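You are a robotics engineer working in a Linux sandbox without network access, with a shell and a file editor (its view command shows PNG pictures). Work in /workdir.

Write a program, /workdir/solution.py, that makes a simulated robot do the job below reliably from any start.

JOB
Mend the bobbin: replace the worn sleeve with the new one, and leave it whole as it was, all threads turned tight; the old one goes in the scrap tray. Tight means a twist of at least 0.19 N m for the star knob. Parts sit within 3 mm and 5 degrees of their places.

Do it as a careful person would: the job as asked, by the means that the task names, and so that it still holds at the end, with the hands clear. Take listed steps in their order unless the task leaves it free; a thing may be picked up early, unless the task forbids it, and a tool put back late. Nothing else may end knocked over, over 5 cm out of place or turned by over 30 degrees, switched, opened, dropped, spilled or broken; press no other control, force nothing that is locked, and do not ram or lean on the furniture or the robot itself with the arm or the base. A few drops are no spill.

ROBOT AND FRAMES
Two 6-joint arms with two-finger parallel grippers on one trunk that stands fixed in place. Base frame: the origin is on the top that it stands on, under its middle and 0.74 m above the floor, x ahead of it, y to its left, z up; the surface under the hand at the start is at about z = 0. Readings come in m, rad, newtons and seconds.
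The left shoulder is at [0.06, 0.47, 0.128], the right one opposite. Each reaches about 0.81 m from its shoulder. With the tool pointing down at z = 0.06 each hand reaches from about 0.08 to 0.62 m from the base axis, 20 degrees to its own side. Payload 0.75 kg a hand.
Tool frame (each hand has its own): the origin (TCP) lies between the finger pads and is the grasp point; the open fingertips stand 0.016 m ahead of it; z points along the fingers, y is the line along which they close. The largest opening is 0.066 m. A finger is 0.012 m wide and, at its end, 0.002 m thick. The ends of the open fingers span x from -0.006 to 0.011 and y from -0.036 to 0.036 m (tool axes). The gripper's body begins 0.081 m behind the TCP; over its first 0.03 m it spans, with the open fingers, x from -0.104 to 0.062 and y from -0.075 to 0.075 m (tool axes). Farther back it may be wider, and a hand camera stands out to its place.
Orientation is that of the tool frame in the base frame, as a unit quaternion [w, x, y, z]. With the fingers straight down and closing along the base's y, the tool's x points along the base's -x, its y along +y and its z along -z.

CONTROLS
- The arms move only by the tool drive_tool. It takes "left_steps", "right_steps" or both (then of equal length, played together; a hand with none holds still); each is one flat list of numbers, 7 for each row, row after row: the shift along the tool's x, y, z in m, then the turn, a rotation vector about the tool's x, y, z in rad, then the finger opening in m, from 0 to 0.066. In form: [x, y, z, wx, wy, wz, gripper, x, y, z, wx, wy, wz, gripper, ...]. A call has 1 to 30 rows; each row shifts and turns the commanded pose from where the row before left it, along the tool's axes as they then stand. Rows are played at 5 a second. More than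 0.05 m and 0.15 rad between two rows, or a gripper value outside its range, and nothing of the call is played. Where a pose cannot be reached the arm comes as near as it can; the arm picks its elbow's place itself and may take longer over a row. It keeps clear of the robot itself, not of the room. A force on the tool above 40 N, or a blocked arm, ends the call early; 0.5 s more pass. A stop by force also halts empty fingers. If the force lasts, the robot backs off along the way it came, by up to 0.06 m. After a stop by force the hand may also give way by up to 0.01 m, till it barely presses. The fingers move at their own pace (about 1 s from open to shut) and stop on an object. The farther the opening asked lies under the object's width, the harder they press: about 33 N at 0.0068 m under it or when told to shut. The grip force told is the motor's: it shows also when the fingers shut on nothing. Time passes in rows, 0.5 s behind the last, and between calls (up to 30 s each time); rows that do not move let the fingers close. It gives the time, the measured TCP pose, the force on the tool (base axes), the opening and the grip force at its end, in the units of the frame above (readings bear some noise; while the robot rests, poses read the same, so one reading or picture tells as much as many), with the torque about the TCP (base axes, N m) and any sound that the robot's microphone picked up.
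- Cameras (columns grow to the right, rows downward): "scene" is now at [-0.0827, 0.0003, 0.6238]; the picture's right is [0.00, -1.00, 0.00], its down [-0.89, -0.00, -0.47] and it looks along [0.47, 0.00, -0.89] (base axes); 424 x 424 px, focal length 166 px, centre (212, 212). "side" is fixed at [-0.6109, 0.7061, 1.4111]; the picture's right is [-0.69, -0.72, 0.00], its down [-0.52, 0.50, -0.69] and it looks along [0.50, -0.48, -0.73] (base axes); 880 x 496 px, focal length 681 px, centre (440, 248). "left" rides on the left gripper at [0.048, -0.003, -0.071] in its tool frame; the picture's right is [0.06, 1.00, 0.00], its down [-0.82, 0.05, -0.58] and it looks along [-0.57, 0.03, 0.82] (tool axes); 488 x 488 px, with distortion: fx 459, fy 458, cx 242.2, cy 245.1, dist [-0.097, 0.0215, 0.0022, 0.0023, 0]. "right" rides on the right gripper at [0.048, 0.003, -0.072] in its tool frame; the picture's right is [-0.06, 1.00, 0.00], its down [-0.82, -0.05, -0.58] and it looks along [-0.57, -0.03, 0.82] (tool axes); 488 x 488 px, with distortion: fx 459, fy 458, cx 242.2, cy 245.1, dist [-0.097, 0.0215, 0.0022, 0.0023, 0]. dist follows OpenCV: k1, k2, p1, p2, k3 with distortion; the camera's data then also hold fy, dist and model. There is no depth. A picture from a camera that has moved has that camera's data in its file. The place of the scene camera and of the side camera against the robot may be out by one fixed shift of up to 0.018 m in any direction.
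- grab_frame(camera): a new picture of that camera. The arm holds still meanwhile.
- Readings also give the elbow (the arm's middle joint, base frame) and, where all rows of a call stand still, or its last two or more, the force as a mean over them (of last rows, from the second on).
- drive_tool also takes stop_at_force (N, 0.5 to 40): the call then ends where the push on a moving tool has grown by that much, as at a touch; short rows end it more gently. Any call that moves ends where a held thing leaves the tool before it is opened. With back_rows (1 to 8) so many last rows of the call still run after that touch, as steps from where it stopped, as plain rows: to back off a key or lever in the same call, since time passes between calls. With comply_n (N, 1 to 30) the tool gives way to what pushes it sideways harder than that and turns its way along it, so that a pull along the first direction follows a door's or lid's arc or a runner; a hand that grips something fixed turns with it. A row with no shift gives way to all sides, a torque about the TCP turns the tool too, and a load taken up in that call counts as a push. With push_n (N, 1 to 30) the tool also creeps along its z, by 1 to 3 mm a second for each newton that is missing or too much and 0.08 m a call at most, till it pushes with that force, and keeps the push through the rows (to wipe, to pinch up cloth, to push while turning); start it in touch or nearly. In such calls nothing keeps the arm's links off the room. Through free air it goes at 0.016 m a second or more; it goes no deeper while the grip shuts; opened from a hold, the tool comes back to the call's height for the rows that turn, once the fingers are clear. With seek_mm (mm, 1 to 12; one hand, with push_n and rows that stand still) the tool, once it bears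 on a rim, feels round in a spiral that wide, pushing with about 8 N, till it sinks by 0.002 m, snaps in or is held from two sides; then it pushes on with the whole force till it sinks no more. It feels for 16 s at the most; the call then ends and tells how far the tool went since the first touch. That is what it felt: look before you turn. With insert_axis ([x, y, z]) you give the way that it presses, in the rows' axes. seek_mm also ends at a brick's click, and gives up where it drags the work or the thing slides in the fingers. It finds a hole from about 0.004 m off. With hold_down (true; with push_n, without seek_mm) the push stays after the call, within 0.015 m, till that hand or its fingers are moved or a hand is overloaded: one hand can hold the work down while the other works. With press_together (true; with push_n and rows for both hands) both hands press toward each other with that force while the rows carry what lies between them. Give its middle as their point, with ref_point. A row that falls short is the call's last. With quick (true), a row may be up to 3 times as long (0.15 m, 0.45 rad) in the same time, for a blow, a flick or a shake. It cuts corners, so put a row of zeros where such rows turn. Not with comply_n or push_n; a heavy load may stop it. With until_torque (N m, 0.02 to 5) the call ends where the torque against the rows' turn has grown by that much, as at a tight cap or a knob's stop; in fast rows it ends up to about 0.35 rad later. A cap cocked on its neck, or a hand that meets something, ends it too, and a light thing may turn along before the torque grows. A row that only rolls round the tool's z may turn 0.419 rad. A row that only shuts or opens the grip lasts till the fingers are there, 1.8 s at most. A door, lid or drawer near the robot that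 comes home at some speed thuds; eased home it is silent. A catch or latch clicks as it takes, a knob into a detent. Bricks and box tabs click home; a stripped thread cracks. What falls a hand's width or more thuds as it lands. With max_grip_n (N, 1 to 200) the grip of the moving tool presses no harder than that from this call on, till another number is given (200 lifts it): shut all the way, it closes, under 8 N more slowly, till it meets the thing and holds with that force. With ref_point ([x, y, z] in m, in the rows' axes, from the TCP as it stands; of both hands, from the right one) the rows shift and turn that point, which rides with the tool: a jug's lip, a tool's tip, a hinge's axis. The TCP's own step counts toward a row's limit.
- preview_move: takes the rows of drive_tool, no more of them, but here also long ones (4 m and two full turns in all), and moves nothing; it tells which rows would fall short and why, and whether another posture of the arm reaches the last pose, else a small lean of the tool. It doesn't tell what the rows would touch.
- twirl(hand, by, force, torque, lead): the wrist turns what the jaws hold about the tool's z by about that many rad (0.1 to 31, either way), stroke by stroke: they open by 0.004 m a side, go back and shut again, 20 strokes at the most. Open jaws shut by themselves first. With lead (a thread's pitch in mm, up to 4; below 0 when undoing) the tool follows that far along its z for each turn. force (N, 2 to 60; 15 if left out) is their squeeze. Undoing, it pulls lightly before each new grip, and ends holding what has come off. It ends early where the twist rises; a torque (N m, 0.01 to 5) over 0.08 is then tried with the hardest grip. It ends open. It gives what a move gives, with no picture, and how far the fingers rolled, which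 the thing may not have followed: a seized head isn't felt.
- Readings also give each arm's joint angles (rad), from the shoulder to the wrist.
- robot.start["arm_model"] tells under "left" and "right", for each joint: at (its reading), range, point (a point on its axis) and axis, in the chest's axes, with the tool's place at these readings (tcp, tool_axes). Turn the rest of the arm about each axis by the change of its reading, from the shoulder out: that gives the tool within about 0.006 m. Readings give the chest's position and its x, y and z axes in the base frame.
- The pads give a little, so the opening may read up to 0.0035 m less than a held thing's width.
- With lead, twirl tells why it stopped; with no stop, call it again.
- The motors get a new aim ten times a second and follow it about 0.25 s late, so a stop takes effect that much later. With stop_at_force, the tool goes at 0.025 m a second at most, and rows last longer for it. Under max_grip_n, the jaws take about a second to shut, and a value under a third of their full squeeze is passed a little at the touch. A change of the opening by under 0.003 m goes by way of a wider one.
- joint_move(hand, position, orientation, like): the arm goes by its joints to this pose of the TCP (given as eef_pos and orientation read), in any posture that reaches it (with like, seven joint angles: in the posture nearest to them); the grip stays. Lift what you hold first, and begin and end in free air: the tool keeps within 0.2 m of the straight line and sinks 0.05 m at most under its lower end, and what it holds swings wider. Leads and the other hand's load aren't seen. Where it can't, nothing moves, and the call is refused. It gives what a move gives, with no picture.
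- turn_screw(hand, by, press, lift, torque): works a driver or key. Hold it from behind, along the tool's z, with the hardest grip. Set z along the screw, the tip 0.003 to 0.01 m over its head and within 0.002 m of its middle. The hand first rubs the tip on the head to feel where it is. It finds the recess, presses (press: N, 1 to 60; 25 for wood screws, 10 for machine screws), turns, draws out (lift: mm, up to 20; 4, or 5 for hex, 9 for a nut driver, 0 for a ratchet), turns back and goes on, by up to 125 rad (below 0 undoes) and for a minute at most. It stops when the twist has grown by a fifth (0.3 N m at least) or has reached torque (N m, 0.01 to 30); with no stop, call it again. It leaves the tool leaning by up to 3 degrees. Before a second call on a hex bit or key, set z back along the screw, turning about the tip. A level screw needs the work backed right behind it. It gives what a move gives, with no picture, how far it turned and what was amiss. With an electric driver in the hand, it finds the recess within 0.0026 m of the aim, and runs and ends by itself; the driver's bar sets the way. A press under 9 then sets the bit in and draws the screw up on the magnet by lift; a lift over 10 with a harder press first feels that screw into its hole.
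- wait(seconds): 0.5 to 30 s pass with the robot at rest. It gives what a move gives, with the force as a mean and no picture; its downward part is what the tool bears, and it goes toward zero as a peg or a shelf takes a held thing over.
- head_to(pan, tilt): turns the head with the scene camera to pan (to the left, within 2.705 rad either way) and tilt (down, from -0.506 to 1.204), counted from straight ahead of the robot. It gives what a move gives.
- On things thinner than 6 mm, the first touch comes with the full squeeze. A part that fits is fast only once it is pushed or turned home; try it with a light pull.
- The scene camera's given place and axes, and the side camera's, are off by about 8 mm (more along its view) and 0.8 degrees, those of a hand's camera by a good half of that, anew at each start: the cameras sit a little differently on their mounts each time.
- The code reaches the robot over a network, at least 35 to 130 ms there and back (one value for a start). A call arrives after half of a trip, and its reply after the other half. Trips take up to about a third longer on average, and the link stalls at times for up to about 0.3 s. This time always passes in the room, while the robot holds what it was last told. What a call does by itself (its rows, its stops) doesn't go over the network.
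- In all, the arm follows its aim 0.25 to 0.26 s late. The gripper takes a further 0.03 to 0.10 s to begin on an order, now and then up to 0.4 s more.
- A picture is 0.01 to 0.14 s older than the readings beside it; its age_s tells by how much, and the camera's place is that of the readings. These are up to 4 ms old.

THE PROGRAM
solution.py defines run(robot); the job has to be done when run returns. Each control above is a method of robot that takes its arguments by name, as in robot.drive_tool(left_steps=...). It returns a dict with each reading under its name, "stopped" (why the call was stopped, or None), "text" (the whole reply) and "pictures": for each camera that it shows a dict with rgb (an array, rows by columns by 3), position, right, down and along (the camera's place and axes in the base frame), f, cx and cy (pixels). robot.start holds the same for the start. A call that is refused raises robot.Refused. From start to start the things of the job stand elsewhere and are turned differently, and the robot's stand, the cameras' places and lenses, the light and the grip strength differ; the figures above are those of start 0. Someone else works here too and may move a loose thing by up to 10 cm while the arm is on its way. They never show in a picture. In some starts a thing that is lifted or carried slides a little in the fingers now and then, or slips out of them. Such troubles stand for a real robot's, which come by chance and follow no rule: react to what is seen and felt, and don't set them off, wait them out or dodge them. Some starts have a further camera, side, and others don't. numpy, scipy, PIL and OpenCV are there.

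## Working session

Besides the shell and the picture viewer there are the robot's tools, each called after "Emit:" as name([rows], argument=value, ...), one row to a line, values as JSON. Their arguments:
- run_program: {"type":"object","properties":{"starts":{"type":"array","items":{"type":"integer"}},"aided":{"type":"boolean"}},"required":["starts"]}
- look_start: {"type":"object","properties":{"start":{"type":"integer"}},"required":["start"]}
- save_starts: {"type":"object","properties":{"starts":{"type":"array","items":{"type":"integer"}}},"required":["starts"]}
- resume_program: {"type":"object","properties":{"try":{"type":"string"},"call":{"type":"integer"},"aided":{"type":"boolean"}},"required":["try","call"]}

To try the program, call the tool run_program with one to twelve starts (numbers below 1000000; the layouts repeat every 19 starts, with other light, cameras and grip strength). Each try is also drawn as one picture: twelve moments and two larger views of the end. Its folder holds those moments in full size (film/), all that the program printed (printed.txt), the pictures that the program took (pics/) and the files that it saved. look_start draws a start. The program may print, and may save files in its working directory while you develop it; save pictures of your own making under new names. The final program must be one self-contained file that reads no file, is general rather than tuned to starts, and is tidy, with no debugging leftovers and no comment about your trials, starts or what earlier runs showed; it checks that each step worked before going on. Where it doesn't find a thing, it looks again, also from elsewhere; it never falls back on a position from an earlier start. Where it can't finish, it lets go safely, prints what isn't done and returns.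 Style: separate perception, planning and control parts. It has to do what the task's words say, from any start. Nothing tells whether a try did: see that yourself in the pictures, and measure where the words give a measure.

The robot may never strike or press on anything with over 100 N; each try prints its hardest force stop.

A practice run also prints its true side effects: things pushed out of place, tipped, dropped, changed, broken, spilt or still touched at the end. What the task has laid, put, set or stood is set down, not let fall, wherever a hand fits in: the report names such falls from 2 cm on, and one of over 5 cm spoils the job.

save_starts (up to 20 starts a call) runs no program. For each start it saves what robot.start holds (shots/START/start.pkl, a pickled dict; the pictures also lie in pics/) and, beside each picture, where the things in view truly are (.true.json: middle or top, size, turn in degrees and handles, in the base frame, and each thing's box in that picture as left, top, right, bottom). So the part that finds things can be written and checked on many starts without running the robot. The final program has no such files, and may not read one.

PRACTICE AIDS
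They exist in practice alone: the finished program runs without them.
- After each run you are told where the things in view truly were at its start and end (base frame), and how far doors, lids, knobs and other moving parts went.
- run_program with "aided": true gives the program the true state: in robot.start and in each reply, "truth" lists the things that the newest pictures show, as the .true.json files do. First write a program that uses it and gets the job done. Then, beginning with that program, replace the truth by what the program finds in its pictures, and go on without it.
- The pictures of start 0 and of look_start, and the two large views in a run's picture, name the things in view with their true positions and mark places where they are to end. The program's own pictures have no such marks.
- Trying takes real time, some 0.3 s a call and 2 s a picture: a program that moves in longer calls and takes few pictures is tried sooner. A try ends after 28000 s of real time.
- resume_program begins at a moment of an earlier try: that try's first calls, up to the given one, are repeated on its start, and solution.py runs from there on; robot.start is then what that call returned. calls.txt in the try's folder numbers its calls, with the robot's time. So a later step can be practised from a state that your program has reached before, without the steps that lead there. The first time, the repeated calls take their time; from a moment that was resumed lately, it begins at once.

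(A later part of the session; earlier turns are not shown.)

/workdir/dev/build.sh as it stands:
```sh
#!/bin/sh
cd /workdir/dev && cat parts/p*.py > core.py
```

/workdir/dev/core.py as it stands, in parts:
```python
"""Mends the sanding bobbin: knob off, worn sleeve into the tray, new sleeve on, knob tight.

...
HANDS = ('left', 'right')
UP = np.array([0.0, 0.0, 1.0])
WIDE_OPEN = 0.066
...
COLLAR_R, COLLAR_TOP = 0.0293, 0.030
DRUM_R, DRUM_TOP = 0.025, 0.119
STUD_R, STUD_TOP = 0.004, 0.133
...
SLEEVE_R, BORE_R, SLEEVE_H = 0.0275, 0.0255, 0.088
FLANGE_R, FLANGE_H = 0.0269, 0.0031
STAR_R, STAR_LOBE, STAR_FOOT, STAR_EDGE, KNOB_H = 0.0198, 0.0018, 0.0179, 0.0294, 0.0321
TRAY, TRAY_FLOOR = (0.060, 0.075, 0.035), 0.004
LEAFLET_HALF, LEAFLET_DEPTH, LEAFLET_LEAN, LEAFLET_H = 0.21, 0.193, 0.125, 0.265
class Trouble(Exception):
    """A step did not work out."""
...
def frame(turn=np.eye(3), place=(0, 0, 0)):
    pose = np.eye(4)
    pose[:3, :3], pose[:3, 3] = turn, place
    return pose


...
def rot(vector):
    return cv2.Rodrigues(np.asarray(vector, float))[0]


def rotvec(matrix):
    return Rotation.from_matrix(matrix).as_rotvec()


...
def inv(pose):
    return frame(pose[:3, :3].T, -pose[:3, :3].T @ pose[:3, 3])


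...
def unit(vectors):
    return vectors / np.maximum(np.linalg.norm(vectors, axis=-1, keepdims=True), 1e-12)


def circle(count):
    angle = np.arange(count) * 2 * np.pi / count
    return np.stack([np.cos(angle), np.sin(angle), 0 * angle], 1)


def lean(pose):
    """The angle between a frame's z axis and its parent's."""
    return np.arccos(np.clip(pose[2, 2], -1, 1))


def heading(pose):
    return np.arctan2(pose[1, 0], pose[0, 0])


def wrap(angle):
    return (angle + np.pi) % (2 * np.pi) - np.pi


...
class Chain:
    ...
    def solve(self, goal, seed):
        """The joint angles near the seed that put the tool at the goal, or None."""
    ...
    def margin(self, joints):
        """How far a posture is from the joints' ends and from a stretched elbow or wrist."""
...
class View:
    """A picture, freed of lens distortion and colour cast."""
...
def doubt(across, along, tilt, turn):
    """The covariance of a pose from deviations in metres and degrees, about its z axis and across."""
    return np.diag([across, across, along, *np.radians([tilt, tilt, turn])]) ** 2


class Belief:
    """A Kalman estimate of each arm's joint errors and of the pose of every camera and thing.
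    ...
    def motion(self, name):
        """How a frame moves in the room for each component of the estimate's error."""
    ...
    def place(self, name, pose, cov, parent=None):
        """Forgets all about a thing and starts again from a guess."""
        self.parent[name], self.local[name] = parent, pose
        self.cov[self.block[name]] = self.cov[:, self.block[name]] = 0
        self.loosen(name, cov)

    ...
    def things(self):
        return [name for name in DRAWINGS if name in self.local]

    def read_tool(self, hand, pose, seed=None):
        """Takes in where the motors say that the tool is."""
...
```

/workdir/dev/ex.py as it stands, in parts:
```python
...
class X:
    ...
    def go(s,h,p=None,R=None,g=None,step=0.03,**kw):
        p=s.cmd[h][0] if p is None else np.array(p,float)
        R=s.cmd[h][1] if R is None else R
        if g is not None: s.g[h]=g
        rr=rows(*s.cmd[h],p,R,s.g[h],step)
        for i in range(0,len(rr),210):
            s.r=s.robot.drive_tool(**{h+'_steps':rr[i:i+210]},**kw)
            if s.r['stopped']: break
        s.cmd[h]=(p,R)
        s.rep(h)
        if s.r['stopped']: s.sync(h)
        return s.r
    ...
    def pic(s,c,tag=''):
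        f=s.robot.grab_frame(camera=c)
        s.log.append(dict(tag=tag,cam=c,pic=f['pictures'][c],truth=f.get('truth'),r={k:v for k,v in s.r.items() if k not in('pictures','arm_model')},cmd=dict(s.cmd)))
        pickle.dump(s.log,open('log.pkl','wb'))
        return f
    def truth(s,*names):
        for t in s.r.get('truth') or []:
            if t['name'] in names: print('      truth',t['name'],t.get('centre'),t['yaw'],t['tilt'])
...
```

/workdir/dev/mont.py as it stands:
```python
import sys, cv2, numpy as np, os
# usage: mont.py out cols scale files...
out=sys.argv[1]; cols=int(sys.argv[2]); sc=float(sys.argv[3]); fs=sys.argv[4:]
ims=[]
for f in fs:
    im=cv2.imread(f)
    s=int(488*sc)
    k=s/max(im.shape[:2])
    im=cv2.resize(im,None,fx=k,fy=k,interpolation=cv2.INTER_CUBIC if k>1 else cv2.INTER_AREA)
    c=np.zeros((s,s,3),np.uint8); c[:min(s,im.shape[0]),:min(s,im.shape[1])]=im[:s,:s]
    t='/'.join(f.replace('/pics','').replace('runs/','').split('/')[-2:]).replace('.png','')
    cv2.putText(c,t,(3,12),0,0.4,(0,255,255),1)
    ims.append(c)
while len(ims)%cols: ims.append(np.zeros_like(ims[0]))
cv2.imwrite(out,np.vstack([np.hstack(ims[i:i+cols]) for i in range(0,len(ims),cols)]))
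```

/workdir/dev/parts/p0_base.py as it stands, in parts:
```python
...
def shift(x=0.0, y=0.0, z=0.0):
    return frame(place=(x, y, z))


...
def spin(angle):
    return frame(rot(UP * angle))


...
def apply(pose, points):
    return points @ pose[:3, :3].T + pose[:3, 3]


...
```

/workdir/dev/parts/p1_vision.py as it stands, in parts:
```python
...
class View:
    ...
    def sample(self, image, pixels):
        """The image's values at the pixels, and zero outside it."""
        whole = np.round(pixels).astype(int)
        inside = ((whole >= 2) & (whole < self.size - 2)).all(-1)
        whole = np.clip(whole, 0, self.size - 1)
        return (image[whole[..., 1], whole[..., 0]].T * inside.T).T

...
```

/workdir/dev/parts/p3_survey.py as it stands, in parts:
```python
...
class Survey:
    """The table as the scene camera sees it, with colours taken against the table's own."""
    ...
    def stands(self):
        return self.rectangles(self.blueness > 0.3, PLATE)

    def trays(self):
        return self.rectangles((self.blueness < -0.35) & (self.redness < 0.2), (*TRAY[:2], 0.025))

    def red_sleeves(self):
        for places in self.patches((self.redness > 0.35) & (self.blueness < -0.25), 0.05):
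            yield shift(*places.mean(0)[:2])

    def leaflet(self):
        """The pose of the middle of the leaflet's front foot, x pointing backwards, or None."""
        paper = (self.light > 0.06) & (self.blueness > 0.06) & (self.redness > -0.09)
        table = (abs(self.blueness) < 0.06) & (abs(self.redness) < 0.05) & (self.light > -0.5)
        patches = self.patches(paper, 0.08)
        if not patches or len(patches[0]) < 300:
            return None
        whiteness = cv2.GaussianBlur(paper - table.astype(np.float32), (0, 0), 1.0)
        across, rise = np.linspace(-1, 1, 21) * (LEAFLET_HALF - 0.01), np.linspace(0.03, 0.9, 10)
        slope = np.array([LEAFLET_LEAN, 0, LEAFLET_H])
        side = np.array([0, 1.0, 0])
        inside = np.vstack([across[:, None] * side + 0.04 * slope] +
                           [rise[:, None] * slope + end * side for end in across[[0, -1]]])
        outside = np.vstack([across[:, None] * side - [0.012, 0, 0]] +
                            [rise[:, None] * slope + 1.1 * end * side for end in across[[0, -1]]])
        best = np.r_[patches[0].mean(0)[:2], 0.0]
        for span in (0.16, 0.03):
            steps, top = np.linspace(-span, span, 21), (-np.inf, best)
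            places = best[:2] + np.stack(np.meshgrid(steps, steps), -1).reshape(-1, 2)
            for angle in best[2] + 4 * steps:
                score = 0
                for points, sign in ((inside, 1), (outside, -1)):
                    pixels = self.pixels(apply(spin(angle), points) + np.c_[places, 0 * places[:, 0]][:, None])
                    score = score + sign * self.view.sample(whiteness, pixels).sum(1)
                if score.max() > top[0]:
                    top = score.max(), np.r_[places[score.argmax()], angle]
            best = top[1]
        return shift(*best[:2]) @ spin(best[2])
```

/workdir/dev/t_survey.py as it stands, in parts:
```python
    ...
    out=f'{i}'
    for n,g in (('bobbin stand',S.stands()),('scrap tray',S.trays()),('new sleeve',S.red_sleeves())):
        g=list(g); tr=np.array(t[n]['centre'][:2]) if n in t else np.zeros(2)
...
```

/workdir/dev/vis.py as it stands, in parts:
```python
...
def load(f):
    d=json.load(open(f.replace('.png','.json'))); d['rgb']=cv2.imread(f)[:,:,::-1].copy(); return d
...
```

View /workdir/pics/m.png

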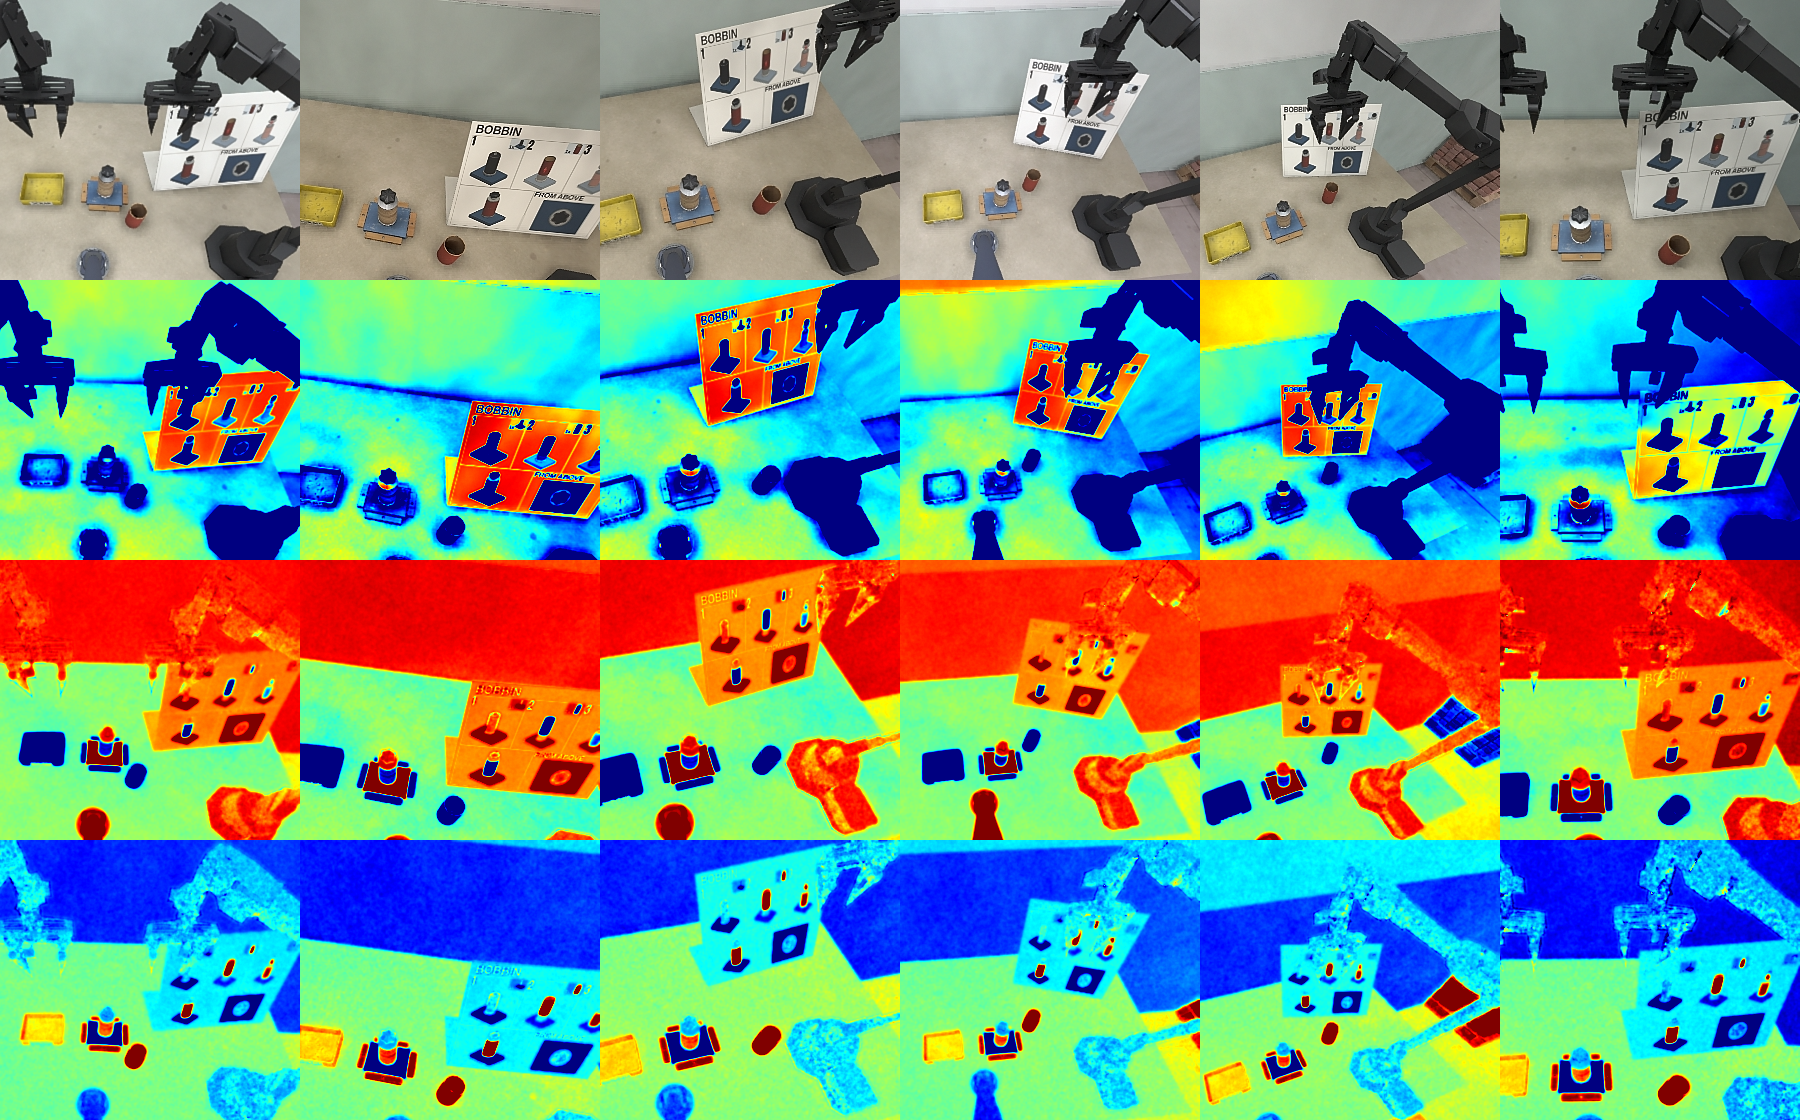

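```bash
cd /workdir; export OMP_NUM_THREADS=1 OPENBLAS_NUM_THREADS=1; python3 - <<'E'
p='dev/parts/p3_survey.py'; s=open(p).read()
i=s.index('    def leaflet(self):')
s=s[:i]+'''    def leaflet(self):
        """The pose of the middle of the leaflet's front foot, x pointing backwards, or None."""
        paper = (abs(self.blueness - 0.13) < 0.055) & (abs(self.redness + 0.045) < 0.035) & (self.light > -0.1)
        table = (abs(self.blueness) < 0.06) & (abs(self.redness) < 0.05)
        wall = (abs(self.blueness - 0.2) < 0.06) & (abs(self.redness + 0.12) < 0.03)
        evidence = paper - ((table | wall) & (self.light > -0.7)).astype(np.float32)
        evidence = cv2.GaussianBlur(evidence, (0, 0), 1.0)
        patches = self.patches(paper, 0.08)
        if not patches or len(patches[0]) < 200:
            return None
        side, slope = np.array([0, LEAFLET_HALF, 0]), np.array([LEAFLET_LEAN, 0, LEAFLET_H])
        back = np.array([LEAFLET_DEPTH, 0, 0])
        across, part = np.linspace(-0.95, 0.95, 15)[:, None], np.linspace(0.1, 0.9, 7)[:, None]
        inside = np.vstack([across * side + rise * slope for rise in (0.04, 0.3, 0.6, 0.95)]
                           + [part * way + 0.95 * end for way in (slope, back) for end in (side, -side)])
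        outside = np.vstack([across * side - 0.06 * back, part * back + 1.06 * side,
                             part * slope - 1.06 * side])
        best = np.r_[np.median(patches[0], 0)[:2], 0.0]
        for span in (0.24, 0.06, 0.02):
            steps, top = np.linspace(-span, span, 21), (-np.inf, best)
            places = best[:2] + np.stack(np.meshgrid(steps, steps), -1).reshape(-1, 2)
            for angle in best[2] + 3 * steps:
                score = 0
                for points, sign in ((inside, 1), (outside, -1)):
                    pixels = self.pixels(apply(spin(angle), points) + np.c_[places, 0 * places[:, 0]][:, None])
                    score = score + sign * self.view.sample(evidence, pixels).sum(1)
                if score.max() > top[0]:
                    top = score.max(), np.r_[places[score.argmax()], angle]
            best = top[1]
        return shift(*best[:2]) @ spin(best[2])


'''
open(p,'w').write(s)
E
dev/build.sh; python3 dev/t_survey.py | sed 's/.*| leaf/leaf/'
```

```text
leaf [ 0.571 -0.41 ] 2 true [0.548, -0.406] 3.0 0.2
leaf [ 0.371 -0.338] -1 true [0.371, -0.333] 0.0 0.2
leaf [ 0.411 -0.411] 10 true [0.414, -0.406] 9.0 0.3
leaf [ 0.452 -0.4  ] 2 true [0.431, -0.399] 2.0 0.3
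leaf [ 0.448 -0.408] 1 true [0.462, -0.403] 0.0 0.3
leaf [ 0.345 -0.309] 4 true [0.35, -0.312] 5.0 0.3
leaf [ 0.437 -0.422] 7 true [0.421, -0.427] 6.0 0.3
leaf [ 0.481 -0.397] 5 true [0.482, -0.392] 6.0 0.3
leaf [ 0.519 -0.42 ] -18 true [0.502, -0.414] -19.0 0.3
leaf [ 0.444 -0.483] 11 true [0.445, -0.468] 11.0 0.3
leaf [ 0.424 -0.339] 12 true [0.434, -0.336] 12.0 0.3
leaf [ 0.563 -0.415] 4 true [0.546, -0.404] 6.0 0.3
leaf [ 0.499 -0.45 ] -21 true [0.486, -0.447] -19.0 0.2
leaf [ 0.348 -0.342] 6 true [0.337, -0.335] 6.0 0.3
leaf [ 0.438 -0.436] 6 true [0.421, -0.419] 5.0 0.3
leaf [ 0.55  -0.385] -1 true [0.555, -0.394] 1.0 0.3
leaf [ 0.545 -0.367] 13 true [0.519, -0.373] 15.0 0.3
leaf [ 0.421 -0.33 ] 4 true [0.411, -0.323] 3.0 0.3
leaf [ 0.48  -0.434] 17 true [0.474, -0.44] 16.0 0.3
```

```bash
cd /workdir/dev/parts; cat > p4_plan.py <<'E'
# =================================================================================================
# Planning: postures and ways that keep clear
# =================================================================================================

FINGERS_DOWN = frame(np.diag([-1.0, 1.0, -1.0]))

# Balls (x, y, z, radius) that cover the hand, in the tool frame.
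HAND_BALLS = np.array(
    [(x, side * y, z, r) for side in (-1, 1)
     for x, y, z, r in ((0.003, 0.032, 0.008, 0.009), (0, 0.036, -0.018, 0.016), (-0.006, 0.042, -0.05, 0.025))]
    + [(x, y, -0.108, 0.03) for x in (-0.078, -0.022, 0.036) for y in (-0.05, 0, 0.05)]
    + [(0.055, 0, -0.085, 0.025), (-0.045, 0, -0.145, 0.05), (0.02, 0, -0.145, 0.05)])

# Upright cylinders (radius, height) that cover each thing.
BULK = {'stand': ((0.105, 0.016), (COLLAR_R, STUD_TOP)), 'tray': ((0.097, TRAY[2]),),
        'worn': ((SLEEVE_R, SLEEVE_H),), 'new': ((SLEEVE_R, SLEEVE_H),), 'knob': ((FLANGE_R, KNOB_H),)}


def grip_pose(height, tilt=0.0):
    """The tool in a thing's frame. A tilt brings the hand's camera over the thing's axis."""
    return shift(z=height) @ FINGERS_DOWN @ frame(rot([0, -tilt, 0]))


def cylinder_distance(points, radius, height):
    gaps = np.c_[np.hypot(points[:, 0], points[:, 1]) - radius, abs(points[:, 2] - height / 2) - height / 2]
    return np.linalg.norm(gaps.clip(0), axis=1) + gaps.max(1).clip(None, 0)


class Planner:
    """Works in true joint angles, that is, with the believed errors added to the readings."""

    def __init__(self, belief):
        self.belief = belief
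        self.leaflet = None
        self.mast = np.c_[np.linspace((0, 0, 0.06), belief.pose('scene eye')[:3, 3] * [1.6, 1, 0.75], 14),
                          np.full(14, 0.03)]

    def joints(self, hand):
        return self.belief.joints[hand] + self.belief.error[hand]

    def balls(self, hand, joints):
        """Balls that cover an arm and what it holds."""
        tool, points, _ = self.belief.chain[hand].links(joints)
        links = np.vstack([np.linspace(points[2], points[k], 6) for k in (1, 4)])
        parts = [np.c_[apply(tool, HAND_BALLS[:, :3]), HAND_BALLS[:, 3]], np.c_[links, np.full(12, 0.05)]]
        for name in self.belief.things():
            if self.belief.parent[name] == hand:
                radius, height = BULK[name][0]
                rim = np.vstack([circle(8) * (radius - 0.005) + UP * z for z in (0.005, height / 2)])
                parts.append(np.c_[apply(tool @ self.belief.local[name], rim), np.full(len(rim), 0.005)])
        return np.vstack(parts)

    def room_distance(self, points, ignore=()):
        """How far the points are from the fixtures and from the things that stand about."""
        found = [cylinder_distance(points, 0.05, 0.095),
                 (np.linalg.norm(points[:, None] - self.mast[:, :3], axis=2) - self.mast[:, 3]).min(1)]
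        if self.leaflet is not None:
            x, y, z = apply(inv(self.leaflet), points).T
            face = (LEAFLET_LEAN * z - LEAFLET_H * x) / np.hypot(LEAFLET_LEAN, LEAFLET_H)
            gaps = np.c_[face, abs(y) - LEAFLET_HALF, z - LEAFLET_H]
            found.append(np.maximum(gaps.max(1), np.hypot(gaps[:, 1].clip(0), gaps[:, [0, 2]].max(1).clip(0))
                                    * (gaps.max(1) > 0)) - 0.01 + np.minimum(gaps.max(1), 0))
        for name in self.belief.things():
            if name not in ignore and self.belief.parent[name] not in HANDS:
                local = apply(inv(self.belief.pose(name)), points)
                found += [cylinder_distance(local, *size) for size in BULK[name]]
        return np.min(found, 0)

    def clearance(self, hand, joints, ignore=()):
        """The smallest gap between the arm, with its load, and anything but the table top."""
        balls = self.balls(hand, joints)
        other = HANDS[hand == 'left']
        others = self.balls(other, self.joints(other))
        gaps = [self.room_distance(balls[:, :3], ignore) - balls[:, 3],
                np.linalg.norm(balls[:, None, :3] - others[:, :3], axis=2) - balls[:, 3:] - others[:, 3]]
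        own = balls[:len(HAND_BALLS)]
        for chain in self.belief.chain.values():
            foot = own[:, :3] - chain.shoulder * [1, 1, 0]
            gaps += [cylinder_distance(foot, *size) - own[:, 3] for size in ((0.105, 0.03), (0.065, 0.17))]
        if 'table' not in ignore:
            gaps.append(balls[:, 2] - balls[:, 3] + 0.01)
        return min(gap.min() for gap in gaps)

    def posture(self, hand, goal):
        """The elbow-up joint angles for a tool pose, or None."""
        chain = self.belief.chain[hand]
        seed = np.array([0, 0.2, 1.1, 0, 1.6, 0])
        wrist, ahead = (apply(pose, -0.2 * UP) - chain.shoulder for pose in (goal, chain.tool(seed)))
        seed[0] = (np.arctan2(wrist[1], wrist[0]) - np.arctan2(ahead[1], ahead[0])) * chain.axes[0, 2]
        tool, _, axes = chain.links(seed)
        seed[5] = heading(inv(tool) @ goal) * (axes[5] @ tool[:3, 2])
        joints = chain.solve(goal, seed)
        return None if joints is None else wrap(joints)

    def line(self, hand, goal, joints=None, step=0.01):
        """Postures along the straight way to a tool pose, or None where it is out of reach."""
        chain = self.belief.chain[hand]
        path = [self.joints(hand) if joints is None else joints]
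        first = chain.tool(path[0])
        way, turn = goal[:3, 3] - first[:3, 3], rotvec(first[:3, :3].T @ goal[:3, :3])
        count = int(max(np.linalg.norm(way) / step, np.linalg.norm(turn) / 0.25)) + 1
        for part in np.arange(1, count + 1) / count:
            path.append(chain.solve(frame(first[:3, :3] @ rot(turn * part), first[:3, 3] + way * part), path[-1]))
            if path[-1] is None or (path[-1] < chain.low).any() or (path[-1] > chain.high).any():
                return None
        return path[1:]

    def ease(self, hand, poses, ignore=()):
        """Rates a run of tool poses: 1 with ample room for joints and hand, 0 with none."""
        chain, joints, worst = self.belief.chain[hand], self.posture(hand, poses[0]), np.inf
        for pose in poses:
            joints = None if joints is None else chain.solve(pose, joints)
            if joints is None:
                return -np.inf
            worst = min(worst, (chain.margin(joints) - 0.05) / 0.3, self.clearance(hand, joints, ignore) / 0.04)
        return worst

    def choose(self, hand, runs, ignore=(), costs=None):
        """The easiest of some runs of tool poses."""
        ratings = np.array([self.ease(hand, poses, ignore) for poses in runs])
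        if ratings.max() <= 0:
            raise Trouble(f'the {hand} hand has no room')
        scores = np.where(ratings > 0, ratings.clip(None, 1) - (0 if costs is None else np.array(costs)), -np.inf)
        return runs[scores.argmax()]

    def route(self, hand, goal):
        """A clear way to a posture: up as little as needed, across by the joints, and down."""
        chain, start = self.belief.chain[hand], self.joints(hand)
        ends = [(joints, chain.tool(joints)) for joints in (start, goal)]
        need = min(0.025, *(0.8 * self.clearance(hand, joints) for joints, _ in ends))
        best = -np.inf, None
        for level in (0, 0.1, 0.14, 0.18, 0.22, 0.26, 0.3, 0.34):
            for inwards in (0, 0.06, 0.12):
                legs = []
                for joints, pose in ends:
                    rise = max(0, level - pose[2, 3])
                    back = unit((chain.shoulder - pose[:3, 3]) * [1, 1, 0]) * inwards
                    first = self.line(hand, shift(z=min(rise, 0.05)) @ pose, joints, 0.02)
                    second = first and self.line(hand, shift(*back[:2], rise) @ pose, first[-1], 0.02)
                    legs.append(second and [joints] + first + second)
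                if not all(legs):
                    continue
                count = int(np.abs(legs[0][-1] - legs[1][-1]).max() / 0.08) + 2
                path = legs[0][1:] + list(np.linspace(legs[0][-1], legs[1][-1], count)[1:-1]) + legs[1][::-1]
                gap = min(self.clearance(hand, joints) for joints in path)
                if gap >= need - 0.002:
                    return path
                best = max(best, (gap, path), key=lambda option: option[0])
        if best[0] < min(need, 0.008) - 0.002:
            raise Trouble(f'the {hand} hand has no clear way')
        return best[1]

    def parked(self, hand):
        """The posture in which an arm waits, high in front of its shoulder."""
        return self.posture(hand, shift(*self.belief.chain[hand].shoulder + [0.2, 0, 0.2]) @ FINGERS_DOWN)


E
cat > p5_control.py <<'E'
# =================================================================================================
# Control: the soft arms, the fingers and the cameras
# =================================================================================================

class Arm:
    """Drives one arm. Its joints trail their command by a bias and by a slack against their motion."""

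    SLACK = np.array([1.5, 8, 4, 3, 4, 2]) * 1e-3

    def __init__(self, robot, belief, planner, hand):
        self.robot, self.belief, self.planner, self.hand = robot, belief, planner, hand
        self.chain = belief.chain[hand]
        self.command = belief.joints[hand].copy()
        self.bias, self.sense = np.zeros(6), np.zeros(6)
        self.width = WIDE_OPEN
        self.reply = robot.start

    def pose(self):
        return self.belief.pose(self.hand)

    def reading(self, name):
        return self.reply[f'{self.hand}_{name}']

    def play(self, rows, **options):
        """Plays the rows. Returns why they were stopped, or None."""
        for first in range(0, len(rows), 30):
            steps = [float(value) for row in rows[first:first + 30] for value in row]
            self.reply = self.robot.drive_tool(**{self.hand + '_steps': steps}, **options)
            w, x, y, z = self.reading('orientation')
            self.belief.read_tool(self.hand, frame(Rotation.from_quat([x, y, z, w]).as_matrix(),
                                                   self.reading('eef_pos')),
                                  np.array(self.reading('joint angles'))[self.chain.moving])
            self.belief.opening[self.hand] = self.reading('opening')
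            if self.reply['stopped']:
                lead = 0 if 'measured' in self.reply['text'] else self.bias + self.SLACK * self.sense
                self.command = self.belief.joints[self.hand] + lead
                break
        return self.reply['stopped']

    def rows_to(self, command, pace, turn):
        first, last = self.chain.tool(self.command), self.chain.tool(command)
        count = int(max(np.linalg.norm(last[:3, 3] - first[:3, 3]) / pace,
                        np.abs(command - self.command).sum() / turn)) + 1
        poses = [self.chain.tool(joints) for joints in np.linspace(self.command, command, count + 1)]
        self.command = command
        steps = [inv(before) @ after for before, after in zip(poses, poses[1:])]
        return [[*step[:3, 3], *rotvec(step[:3, :3]), self.width] for step in steps]

    def still(self, count):
        return [[0, 0, 0, 0, 0, 0, self.width]] * count

    def follow(self, path, free=True, pace=0.03, turn=0.14, **options):
        """Moves through true postures. Only a free move, touching nothing, teaches the bias."""
        rows, last = [], self.belief.joints[self.hand]
        for joints in path:
            wanted = joints - self.belief.error[self.hand]
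            moved = abs(wanted - last) > 7e-4
            self.sense, last = np.where(moved, np.sign(wanted - last), self.sense), np.where(moved, wanted, last)
            rows += self.rows_to(wanted + self.bias + self.SLACK * self.sense, pace, turn)
        stopped = self.play(rows + self.still(2), **options)
        if free and not stopped:
            self.bias = (self.command - self.belief.joints[self.hand] - self.SLACK * self.sense).clip(-0.06, 0.06)
        return stopped

    def slide(self, goal, step=0.01, **options):
        """Moves straight to a tool pose."""
        path = self.planner.line(self.hand, goal, step=step)
        if path is None:
            raise Trouble(f'the {self.hand} hand cannot reach')
        return self.follow(path, **options)

    def settle(self, goal, tolerance=0.001, tries=4):
        """Moves straight through free air and corrects until the tool is there."""
        for _ in range(tries):
            miss = inv(goal) @ self.pose()
            if np.linalg.norm(miss[:3, 3]) < tolerance and np.linalg.norm(rotvec(miss[:3, :3])) < 7 * tolerance:
                return
            self.expect_free(self.slide(goal))

    def travel(self, joints):
        """Moves to a posture by a clear way."""
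        if joints is None:
            raise Trouble(f'the {self.hand} hand cannot reach')
        self.expect_free(self.follow(self.planner.route(self.hand, joints)))

    def expect_free(self, stopped):
        if stopped:
            raise Trouble(f'the {self.hand} hand was stopped: {stopped}')

    def fingers(self, width, force=25):
        self.width = width
        self.play(self.still(3), max_grip_n=force)
        return self.reading('opening')

    def look(self):
        view = View(self.robot.grab_frame(camera=self.hand)['pictures'][self.hand], self.hand)
        self.belief.read_tool(self.hand, view.given @ inv(self.belief.given_mount[self.hand]))
        return view


E
cat > p6_job.py <<'E'
# =================================================================================================
# The job
# =================================================================================================

class Job:
    def __init__(self, robot):
        self.robot = robot
        self.belief = Belief(robot.start)
        self.belief.place('scene eye', View(robot.start['pictures']['scene'], 'scene').given,
                          doubt(0.012, 0.015, 0.8, 0.8))
        self.planner = Planner(self.belief)
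        self.arms = {hand: Arm(robot, self.belief, self.planner, hand) for hand in HANDS}

    def survey(self):
        view = View(self.robot.grab_frame(camera='scene')['pictures']['scene'], 'scene')
        return Survey(view, self.belief.pose('scene eye'))

    def spot(self, survey, name, guesses):
        for guess in guesses:
            if survey.on_leaflet(guess, self.planner.leaflet):
                continue
            self.belief.place(name, guess, doubt(0.02, 0.0007, 0.15, 5))
            if name == 'stand':
                self.belief.place('worn', shift(z=COLLAR_TOP), doubt(5e-4, 3e-4, 0.2, 1), 'stand')
                self.belief.place('knob', shift(z=DRUM_TOP), doubt(3e-4, 5e-4, 0.2, 15), 'stand')
            return True
        return False

    def prepare(self):
        start = Survey(View(self.robot.start['pictures']['scene'], 'scene'), self.belief.pose('scene eye'))
        self.planner.leaflet = start.leaflet()
        for hand, arm in self.arms.items():
            arm.slide(shift(z=max(0.0, 0.32 - arm.pose()[2, 3])) @ arm.pose())
            arm.travel(self.planner.parked(hand))
            for width in (0.012, WIDE_OPEN):
                arm.fingers(width)
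                self.belief.observe(arm.look(), hand, slack=doubt(5e-4, 7e-4, 0.3, 0.3))
        survey = self.survey()
        self.planner.leaflet = survey.leaflet()
        self.spot(survey, 'stand', survey.stands())
        self.spot(survey, 'tray', survey.trays())
        self.spot(survey, 'new', survey.red_sleeves())
        for name in ('stand', 'tray', 'new'):
            self.belief.observe(survey.view, name, slack=doubt(0.002, 0.002, 1, 1))
E
python3 - <<'E'
p='/workdir/dev/parts/p3_survey.py'; s=open(p).read()
s=s.replace('''    def leaflet(self):''','''    def on_leaflet(self, pose, leaflet):
        """Whether what seems to stand at the pose is only drawn on the leaflet."""
        if leaflet is None:
            return False
        eye, spot = apply(inv(leaflet), np.array([self.eye[:3, 3], pose[:3, 3] + 0.03 * UP]))
        before, behind = (point @ [LEAFLET_H, 0, -LEAFLET_LEAN] for point in (eye, spot))
        crossing = eye + (spot - eye) * before / (before - behind)
        return behind > -0.003 and abs(crossing[1]) < LEAFLET_HALF

    def leaflet(self):''')
open(p,'w').write(s)
E
cd /workdir; dev/build.sh; cat > dev/hook.py <<'E'
"""Development wrapper: logs calls, draws fits, compares with the truth, saves checkpoints."""
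import sys, os, pickle, time, builtins, traceback
sys.path.insert(0,'/workdir/dev')
import numpy as np, cv2
import core
from core import *
np.set_printoptions(precision=4,suppress=True,linewidth=200)
NAME={'stand':'bobbin stand','worn':'worn sleeve','new':'new sleeve','knob':'star knob','tray':'scrap tray'}
MID={'stand':0.0665,'worn':0.044,'new':0.044,'knob':0.016,'tray':0.0175}
S=type('S',(),{})(); S.n=0; S.f=None; S.truth={}; S.job=None; S.k=0; S.t=0; S.last=None
def log(*a): builtins.print(*a,file=S.f,flush=True)
class Proxy:
    def __init__(s,robot): s.r=robot; s.start=robot.start; s.Refused=robot.Refused
    def __getattr__(s,name):
        fn=getattr(s.r,name)
        def call(**kw):
            out=fn(**kw); S.n+=1; S.t=out.get('time_s',S.t)
            for t in out.get('truth') or []:
                if 'centre' in t: S.truth[t['name']]=t
            if name=='drive_tool':
                h='left' if 'left_steps' in kw else 'right'; rows=np.array(kw[h+'_steps']).reshape(-1,7)
                opt={k:v for k,v in kw.items() if not k.endswith('_steps')}
                log(f'[{S.n}] t={S.t} {h} rows {len(rows)} sum {(rows[:,:3].sum(0)*1e3).round(1)} roll {rows[:,5].sum():.2f} g {rows[-1,6]} {opt or ""} -> {out[h+"_eef_pos"]} j7 {out[h+"_joint angles"][6]} F {out[h+"_force"]} T {out[h+"_ft_torque"]} op {out[h+"_opening"]} {out[h+"_grasp_force"]}', out['stopped'] or '')
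            elif name!='grab_frame': log(f'[{S.n}] {name} {kw}')
            if name!='grab_frame':
                for l in out['text'].split('\n'):
                    if l and not l.startswith(('time_s','left','right','chest','head','truth')): log('      >>',l[:400])
            return out
        return call
def overlay(view,fit,text,scale=1.5):
    im=cv2.resize(np.clip(view.raw,0,255).astype(np.uint8)[:,:,::-1],None,fx=scale,fy=scale,interpolation=cv2.INTER_CUBIC).copy()
    if fit is not None:
        for p,w in zip(fit.samples.pixel,fit.weight):
            cv2.circle(im,tuple(int(v) for v in np.round(((p+.5)*scale-.5)*8)),10 if view.camera!='scene' else 4,(0,255,0) if w>.3 else (0,0,255),-1,cv2.LINE_AA,3)
    cv2.putText(im,text,(3,int(im.shape[0]-8)),0,.7,(0,255,255),2)
    return im
def report(b,names):
    for n in names:
        if n in NAME and n in b.local:
            T=b.pose(n); c=apply(T,UP*MID[n]); t=S.truth.get(NAME[n]); par=b.parent[n]; L=b.local[n]
            sd=np.sqrt(np.diag(b.cov[b.block[n],b.block[n]]))
            log(f'      {n}: {c} tilt {np.degrees(lean(T)):.2f} yaw {np.degrees(heading(T)):.0f}',f'| in {par}: {(L[:3,3]*1e3).round(1)} ax {L[:3,2].round(3)}' if par else '', f'| true {t["centre"]} tilt {t["tilt"]} yaw {t["yaw"]}' if t else '')
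_match=Belief.match; _observe=Belief.observe
def match(self,view,names,slack):
    t0=time.time(); pre=pickle.dumps((self,view.camera,view.given,names,slack)) if KEEP else None
    fit=_match(self,view,names,slack); S.k+=1; S.last=fit
    txt=f'{S.n} {"+".join(names)} '+(f'{fit.support:.2f}' if fit else 'none')
    os.makedirs('fit',exist_ok=True); stem=f'fit/{S.n:03d}_{S.k:03d}_{"+".join(names)}'
    cv2.imwrite(stem+'.jpg',overlay(view,fit,txt))
    if KEEP: open(stem+'.pkl','wb').write(pre)
    if fit:
        x=fit.evidence[2].reshape(-1,6)
        log(f'   fit {view.camera} {txt} n={len(fit.weight)} each',[round(float(fit.weight[fit.samples.owner==i].mean()),2) if (fit.samples.owner==i).any() else None for i in range(len(names))],f'|u| {np.linalg.norm(fit.u):.1f}',' '.join(f'{(r[:3]*1e3).round(1)}{np.degrees(r[3:]).round(1)}' for r in x),f'{time.time()-t0:.2f}s')
    else: log('   fit',view.camera,txt)
    return fit
def observe(self,view,*names,**kw):
    ok=_observe(self,view,*names,**kw); report(self,names)
    if not ok: log('      NOT SEEN')
    return ok
KEEP=True
Belief.match=match; Belief.observe=observe
def save(tag):
    job=S.job; robot=job.robot
    def put(r):
        job.robot=r
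        for a in job.arms.values(): a.robot=r
    put(None); pickle.dump((job,S.n,S.truth),open(f'ck_{tag}.pkl','wb')); put(robot); log(f'=== checkpoint {tag} at call {S.n}')
def begin(robot,resume=None):
    S.f=open('log.txt','w'); S.n=0; S.k=0; S.truth={}; robot=Proxy(robot)
    if resume:
        job,S.n,S.truth=pickle.load(open(resume,'rb')); job.robot=robot
        for a in job.arms.values(): a.robot=robot
    else:
        pickle.dump(robot.start,open('start_copy.pkl','wb'))
        for t in robot.start.get('truth') or []:
            if 'centre' in t: S.truth[t['name']]=t
        job=Job(robot)
    S.job=job
    return job
def errors(job):
    b=job.belief
    for h in HANDS:
        d=inv(b.given_mount[h])@b.local[h+' eye']; sd=np.sqrt(np.diag(b.cov))
        log('   ',h,'joint err deg',np.degrees(b.error[h]).round(2),'mount',(d[:3,3]*1e3).round(1),np.degrees(rotvec(d[:3,:3])).round(2),'sd',(sd[b.block[h+' eye']][:3]*1e3).round(1),'cam in tool',b.local[h+' eye'][:3,3],'bias',(job.arms[h].bias*1e3).round())
E
cat > solution.py <<'E'
import sys; sys.path.insert(0,'/workdir/dev')
from hook import *
def run(robot):
    job=begin(robot); b=job.belief; P=job.planner
    job.prepare(); errors(job); save('ready')
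    st=b.pose('stand'); h=min(HANDS,key=lambda h:np.linalg.norm(b.chain[h].shoulder-st[:3,3])); arm=job.arms[h]
    d=st[:3,3]-arm.chain.shoulder; az=np.arctan2(d[1],d[0])
    def axis(): 
        st=b.pose('stand'); return st@spin(az-heading(st))
    for roll in (0,-2.0,0,2.0):
        goal=axis()@spin(roll)@shift(x=-0.03)@grip_pose(0.21 if roll==0 else 0.19)
        arm.travel(P.posture(h,goal))
        b.observe(arm.look(),'stand','worn','knob')
    errors(job); save('looked')
E
```

```text
(no output)
```

Emit:
run_program(starts=[0], aided=true)

```text
start 0: the program ran to its end; ended at 63 s after 26 calls; force stops 0; side effects: none; picture: runs/008_start0/film.png
truly, at the start (base frame, m): new sleeve middle [0.248, -0.271, 0.044], turned -35.0 degrees; star knob middle [0.215, -0.03, 0.135], turned -90.0 degrees; worn sleeve middle [0.215, -0.03, 0.074], turned -90.0 degrees; drum scrap top [0.215, 0.2, 0.004], turned -87.0 degrees; bobbin stand middle [0.215, -0.03, 0.067], turned -90.0 degrees; scrap tray middle [0.215, 0.2, 0.018], turned -87.0 degrees; leaflet middle [0.548, -0.406, 0.133], turned -87.0 degrees
truly, at the end (base frame, m): new sleeve middle [0.248, -0.271, 0.044], turned -35.0 degrees; star knob middle [0.215, -0.03, 0.135], turned -90.0 degrees; worn sleeve middle [0.215, -0.03, 0.074], turned -90.0 degrees; drum scrap top [0.215, 0.2, 0.004], turned -87.0 degrees; bobbin stand middle [0.215, -0.03, 0.067], turned -90.0 degrees; scrap tray middle [0.215, 0.2, 0.018], turned -87.0 degrees
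```

```bash
cd /workdir; cut -c1-260 runs/008_start0/log.txt; python3 dev/mont.py pics/m.png 4 1 runs/008_start0/fit/*.jpg
```

```text
[1] t=2.9 left rows 10 sum [  0.1   0.2 -47.7] roll 0.00 g 0.066  -> [0.3326, 0.117, 0.3199] j7 0.908 F [-8.6, 11.2, -9.6] T [-0.21, -0.1, -0.03] op 0.0661 0.0 
[2] t=9.6 left rows 30 sum [ 50.8 333.7 -22.1] roll -0.00 g 0.066  -> [0.2855, 0.4504, 0.3383] j7 0.075 F [6.7, -0.9, 6.8] T [0.11, 0.19, 0.05] op 0.0661 0.1 
[3] t=11.6 left rows 7 sum [25.1 20.5 11.4] roll -0.00 g 0.066  -> [0.2598, 0.4712, 0.3259] j7 -0.021 F [5.8, 0.1, 6.6] T [0.0, 0.2, 0.02] op 0.0661 0.0 
[4] t=14.3 left rows 3 sum [0. 0. 0.] roll 0.00 g 0.012 {'max_grip_n': 25} -> [0.2592, 0.4712, 0.3259] j7 -0.021 F [5.0, 0.5, 5.2] T [-0.01, 0.19, 0.01] op 0.0118 0.0 
   fit left 5 left 0.68 n=100 each [0.68] |u| 2.4 [-7.  -3.3  3.4][ 0.6 -0.1 -0.2] 0.11s
[6] t=17.3 left rows 3 sum [0. 0. 0.] roll 0.00 g 0.066 {'max_grip_n': 25} -> [0.2592, 0.4712, 0.3259] j7 -0.021 F [-0.8, -0.3, -1.5] T [-0.02, -0.13, 0.02] op 0.066 0.1 
   fit left 7 left 0.76 n=98 each [0.76] |u| 1.5 [ 1.2 -0.1 -1.7][0.2 0.2 0.1] 0.02s
[8] t=19.5 right rows 7 sum [ -0.1   0.1 -46.9] roll -0.00 g 0.066  -> [0.3076, -0.173, 0.3179] j7 0.869 F [-5.7, -7.4, -6.4] T [0.19, -0.13, -0.01] op 0.066 0.0 
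[9] t=25.9 right rows 29 sum [  50.5 -299.   -12.2] roll 0.01 g 0.066  -> [0.2594, -0.4726, 0.3302] j7 -0.016 F [4.4, -0.6, 5.4] T [-0.08, 0.16, -0.04] op 0.066 0.0 
[10] t=28.4 right rows 3 sum [0. 0. 0.] roll 0.00 g 0.012 {'max_grip_n': 25} -> [0.2586, -0.4728, 0.3295] j7 -0.016 F [4.0, -0.5, 4.0] T [0.02, 0.18, 0.01] op 0.0115 0.1 
   fit right 11 right 0.65 n=100 each [0.65] |u| 0.5 [-1.9 -0.2  1.5][-0. -0. -0.] 0.04s
[12] t=30.4 right rows 3 sum [0. 0. 0.] roll 0.00 g 0.066 {'max_grip_n': 25} -> [0.2585, -0.4728, 0.3294] j7 -0.016 F [3.7, 0.8, 3.9] T [0.01, 0.2, -0.04] op 0.0653 0.1 
   fit right 13 right 0.76 n=100 each [0.76] |u| 0.7 [-0.1  0.   0.6][-0.   0.1 -0.2] 0.02s
   fit scene 14 stand 0.87 n=88 each [0.87] |u| 0.3 [2.2 0.5 0. ][-0.  -0.   1.3] 0.03s
      stand: [ 0.2287 -0.0302  0.0665] tilt 0.00 yaw -0  | true [0.215, -0.03, 0.067] tilt 0 yaw -90.0
   fit scene 14 tray 0.78 n=104 each [0.78] |u| 0.5 [ 3.7  1.1 -3.9][-0.   0.1  0.9] 0.03s
      tray: [0.2287 0.2057 0.0175] tilt 0.00 yaw 3  | true [0.215, 0.2, 0.018] tilt 0 yaw -87.0
   fit scene 14 new 0.80 n=163 each [0.8] |u| 1.2 [ 19.  -17.1  -2.8][0.1 0.1 0. ] 0.04s
      new: [ 0.2598 -0.2761  0.044 ] tilt 0.00 yaw 0  | true [0.248, -0.271, 0.044] tilt 0 yaw -35.0
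    left joint err deg [0. 0. 0. 0. 0. 0.] mount [ 3.  -3.7 -4.9] [-0.06  0.37  0.31] sd [0.7 0.7 0.6] cam in tool [ 0.0534 -0.0007 -0.0737] bias [ 23.   6.  -9. -19.   7.  20.]
    right joint err deg [0. 0. 0. 0. 0. 0.] mount [ 0.2 -0.5 -2.8] [-0.08 -0.13  0.1 ] sd [0.6 0.7 0.6] cam in tool [ 0.05    0.0034 -0.0737] bias [ 22.   3.  -3. -12.   3.  16.]
=== checkpoint ready at call 14
[15] t=37.6 right rows 30 sum [-211.1  343.4   95.7] roll -1.07 g 0.066  -> [0.2585, -0.1048, 0.232] j7 0.019 F [-3.9, -7.5, -3.3] T [-0.21, 0.07, 0.01] op 0.0653 0.1 
[16] t=39.8 right rows 8 sum [-24.7  67.5  23.8] roll -0.15 g 0.066  -> [0.2089, -0.0525, 0.2074] j7 0.019 F [-3.4, -8.9, -3.2] T [-0.05, 0.07, 0.0] op 0.0653 0.1 
   fit right 17 stand+worn+knob 0.74 n=246 each [0.91, 0.74, 0.65] |u| 1.6 [-1.2 -3.6 -1. ][-0.8 -1.9 -2. ] [-2.2 -3.3 -1. ][-0.8 -2.  -2. ] [-5.2 -1.9 -1.1][-0.8 -1.9 -2.1] 0.13s
      stand: [ 0.2172 -0.0275  0.0665] tilt 0.02 yaw -2  | true [0.215, -0.03, 0.067] tilt 0 yaw -90.0
      worn: [ 0.2172 -0.0276  0.074 ] tilt 0.06 yaw -2 | in stand: [ 0.  -0.1 30. ] ax [-0.001  0.     1.   ] | true [0.215, -0.03, 0.074] tilt 0 yaw -90.0
      knob: [ 0.2172 -0.0275  0.135 ] tilt 0.02 yaw -2 | in stand: [ -0.   0. 119.] ax [ 0. -0.  1.] | true [0.215, -0.03, 0.135] tilt 0 yaw -90.0
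[18] t=46.6 right rows 30 sum [ 2.  38.1 17.8] roll 2.02 g 0.066  -> [0.1981, -0.0078, 0.1894] j7 2.087 F [-3.0, -11.2, -4.7] T [0.22, -0.07, 0.02] op 0.0653 0.0 
[19] t=47.6 right rows 2 sum [0. 0. 0.] roll 0.00 g 0.066  -> [0.1981, -0.0077, 0.1894] j7 2.087 F [-2.8, -10.5, -3.7] T [0.21, -0.08, -0.01] op 0.0653 0.0 
   fit right 20 stand+worn+knob 0.71 n=237 each [0.9, 0.72, 0.61] |u| 2.3 [-0.5 -2.3  0.6][-0.1 -0.3 -0.1] [-0.8 -2.1  0.5][-0.1 -0.3 -0.1] [-1.2 -2.2  0.6][-0.1 -0.3  0.1] 0.07s
      stand: [ 0.2204 -0.0303  0.0665] tilt 0.02 yaw -1  | true [0.215, -0.03, 0.067] tilt 0 yaw -90.0
      worn: [ 0.2204 -0.0303  0.074 ] tilt 0.07 yaw -1 | in stand: [-0.  0. 30.] ax [-0.001  0.     1.   ] | true [0.215, -0.03, 0.074] tilt 0 yaw -90.0
      knob: [ 0.2204 -0.0303  0.135 ] tilt 0.02 yaw -1 | in stand: [ -0.   0. 119.] ax [ 0. -0.  1.] | true [0.215, -0.03, 0.135] tilt 0 yaw -90.0
[21] t=54.5 right rows 30 sum [ -1.9 -40.7 -24.3] roll -1.98 g 0.066  -> [0.2048, -0.0551, 0.2059] j7 0.068 F [3.0, 12.0, 3.3] T [-0.24, 0.01, -0.03] op 0.0653 0.0 
[22] t=55.5 right rows 2 sum [0. 0. 0.] roll 0.00 g 0.066  -> [0.2048, -0.0552, 0.206] j7 0.068 F [4.0, 10.6, 2.8] T [-0.24, 0.0, 0.01] op 0.0653 0.0 
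   fit right 23 stand+worn+knob 0.72 n=248 each [0.9, 0.74, 0.6] |u| 0.8 [ 0.   0.5 -0.1][ 0.  0. -0.] [ 0.1  0.4 -0.1][-0. -0. -0.] [ 0.   0.5 -0.1][0. 0. 0.] 0.05s
      stand: [ 0.2204 -0.0299  0.0665] tilt 0.03 yaw -1  | true [0.215, -0.03, 0.067] tilt 0 yaw -90.0
      worn: [ 0.2204 -0.0299  0.074 ] tilt 0.09 yaw -1 | in stand: [ 0. -0. 30.] ax [-0.001  0.     1.   ] | true [0.215, -0.03, 0.074] tilt 0 yaw -90.0
      knob: [ 0.2203 -0.0299  0.135 ] tilt 0.04 yaw -1 | in stand: [ -0.   0. 119.] ax [ 0.    -0.001  1.   ] | true [0.215, -0.03, 0.135] tilt 0 yaw -90.0
[24] t=62.2 right rows 30 sum [ -3.3 -41.3  21.9] roll -2.00 g 0.066  -> [0.2463, -0.0285, 0.192] j7 -1.998 F [-4.4, -8.7, -3.9] T [0.05, 0.07, -0.01] op 0.0653 0.0 
[25] t=63.2 right rows 2 sum [0. 0. 0.] roll 0.00 g 0.066  -> [0.2463, -0.0284, 0.192] j7 -1.998 F [-3.7, -7.7, -4.4] T [0.07, 0.1, 0.0] op 0.0653 0.0 
   fit right 26 stand+worn+knob 0.75 n=263 each [0.91, 0.77, 0.61] |u| 0.8 [-0.3 -0.4 -0.1][-0.1 -0.  -0. ] [-0.3 -0.4 -0.1][-0.1 -0.  -0. ] [-0.4 -0.1 -0.1][-0.1 -0.  -0. ] 0.05s
      stand: [ 0.2197 -0.0295  0.0665] tilt 0.02 yaw -1  | true [0.215, -0.03, 0.067] tilt 0 yaw -90.0
      worn: [ 0.2197 -0.0296  0.074 ] tilt 0.07 yaw -1 | in stand: [ 0. -0. 30.] ax [-0.001  0.     1.   ] | true [0.215, -0.03, 0.074] tilt 0 yaw -90.0
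      knob: [ 0.2197 -0.0295  0.135 ] tilt 0.05 yaw -1 | in stand: [ -0.   0. 119.] ax [ 0.    -0.001  1.   ] | true [0.215, -0.03, 0.135] tilt 0 yaw -90.0
    left joint err deg [0. 0. 0. 0. 0. 0.] mount [ 3.  -3.7 -4.9] [-0.06  0.37  0.31] sd [0.7 0.7 0.6] cam in tool [ 0.0534 -0.0007 -0.0737] bias [ 23.   6.  -9. -19.   7.  20.]
    right joint err deg [-1.36 -0.12  0.02  2.15 -0.22 -3.08] mount [ 0.5 -0.8 -3.3] [ 0.07 -0.22  0.05] sd [0.5 0.5 0.6] cam in tool [ 0.0505  0.0037 -0.074 ] bias [-3. -5.  1.  9. -3. -1.]
=== checkpoint looked at call 26
```

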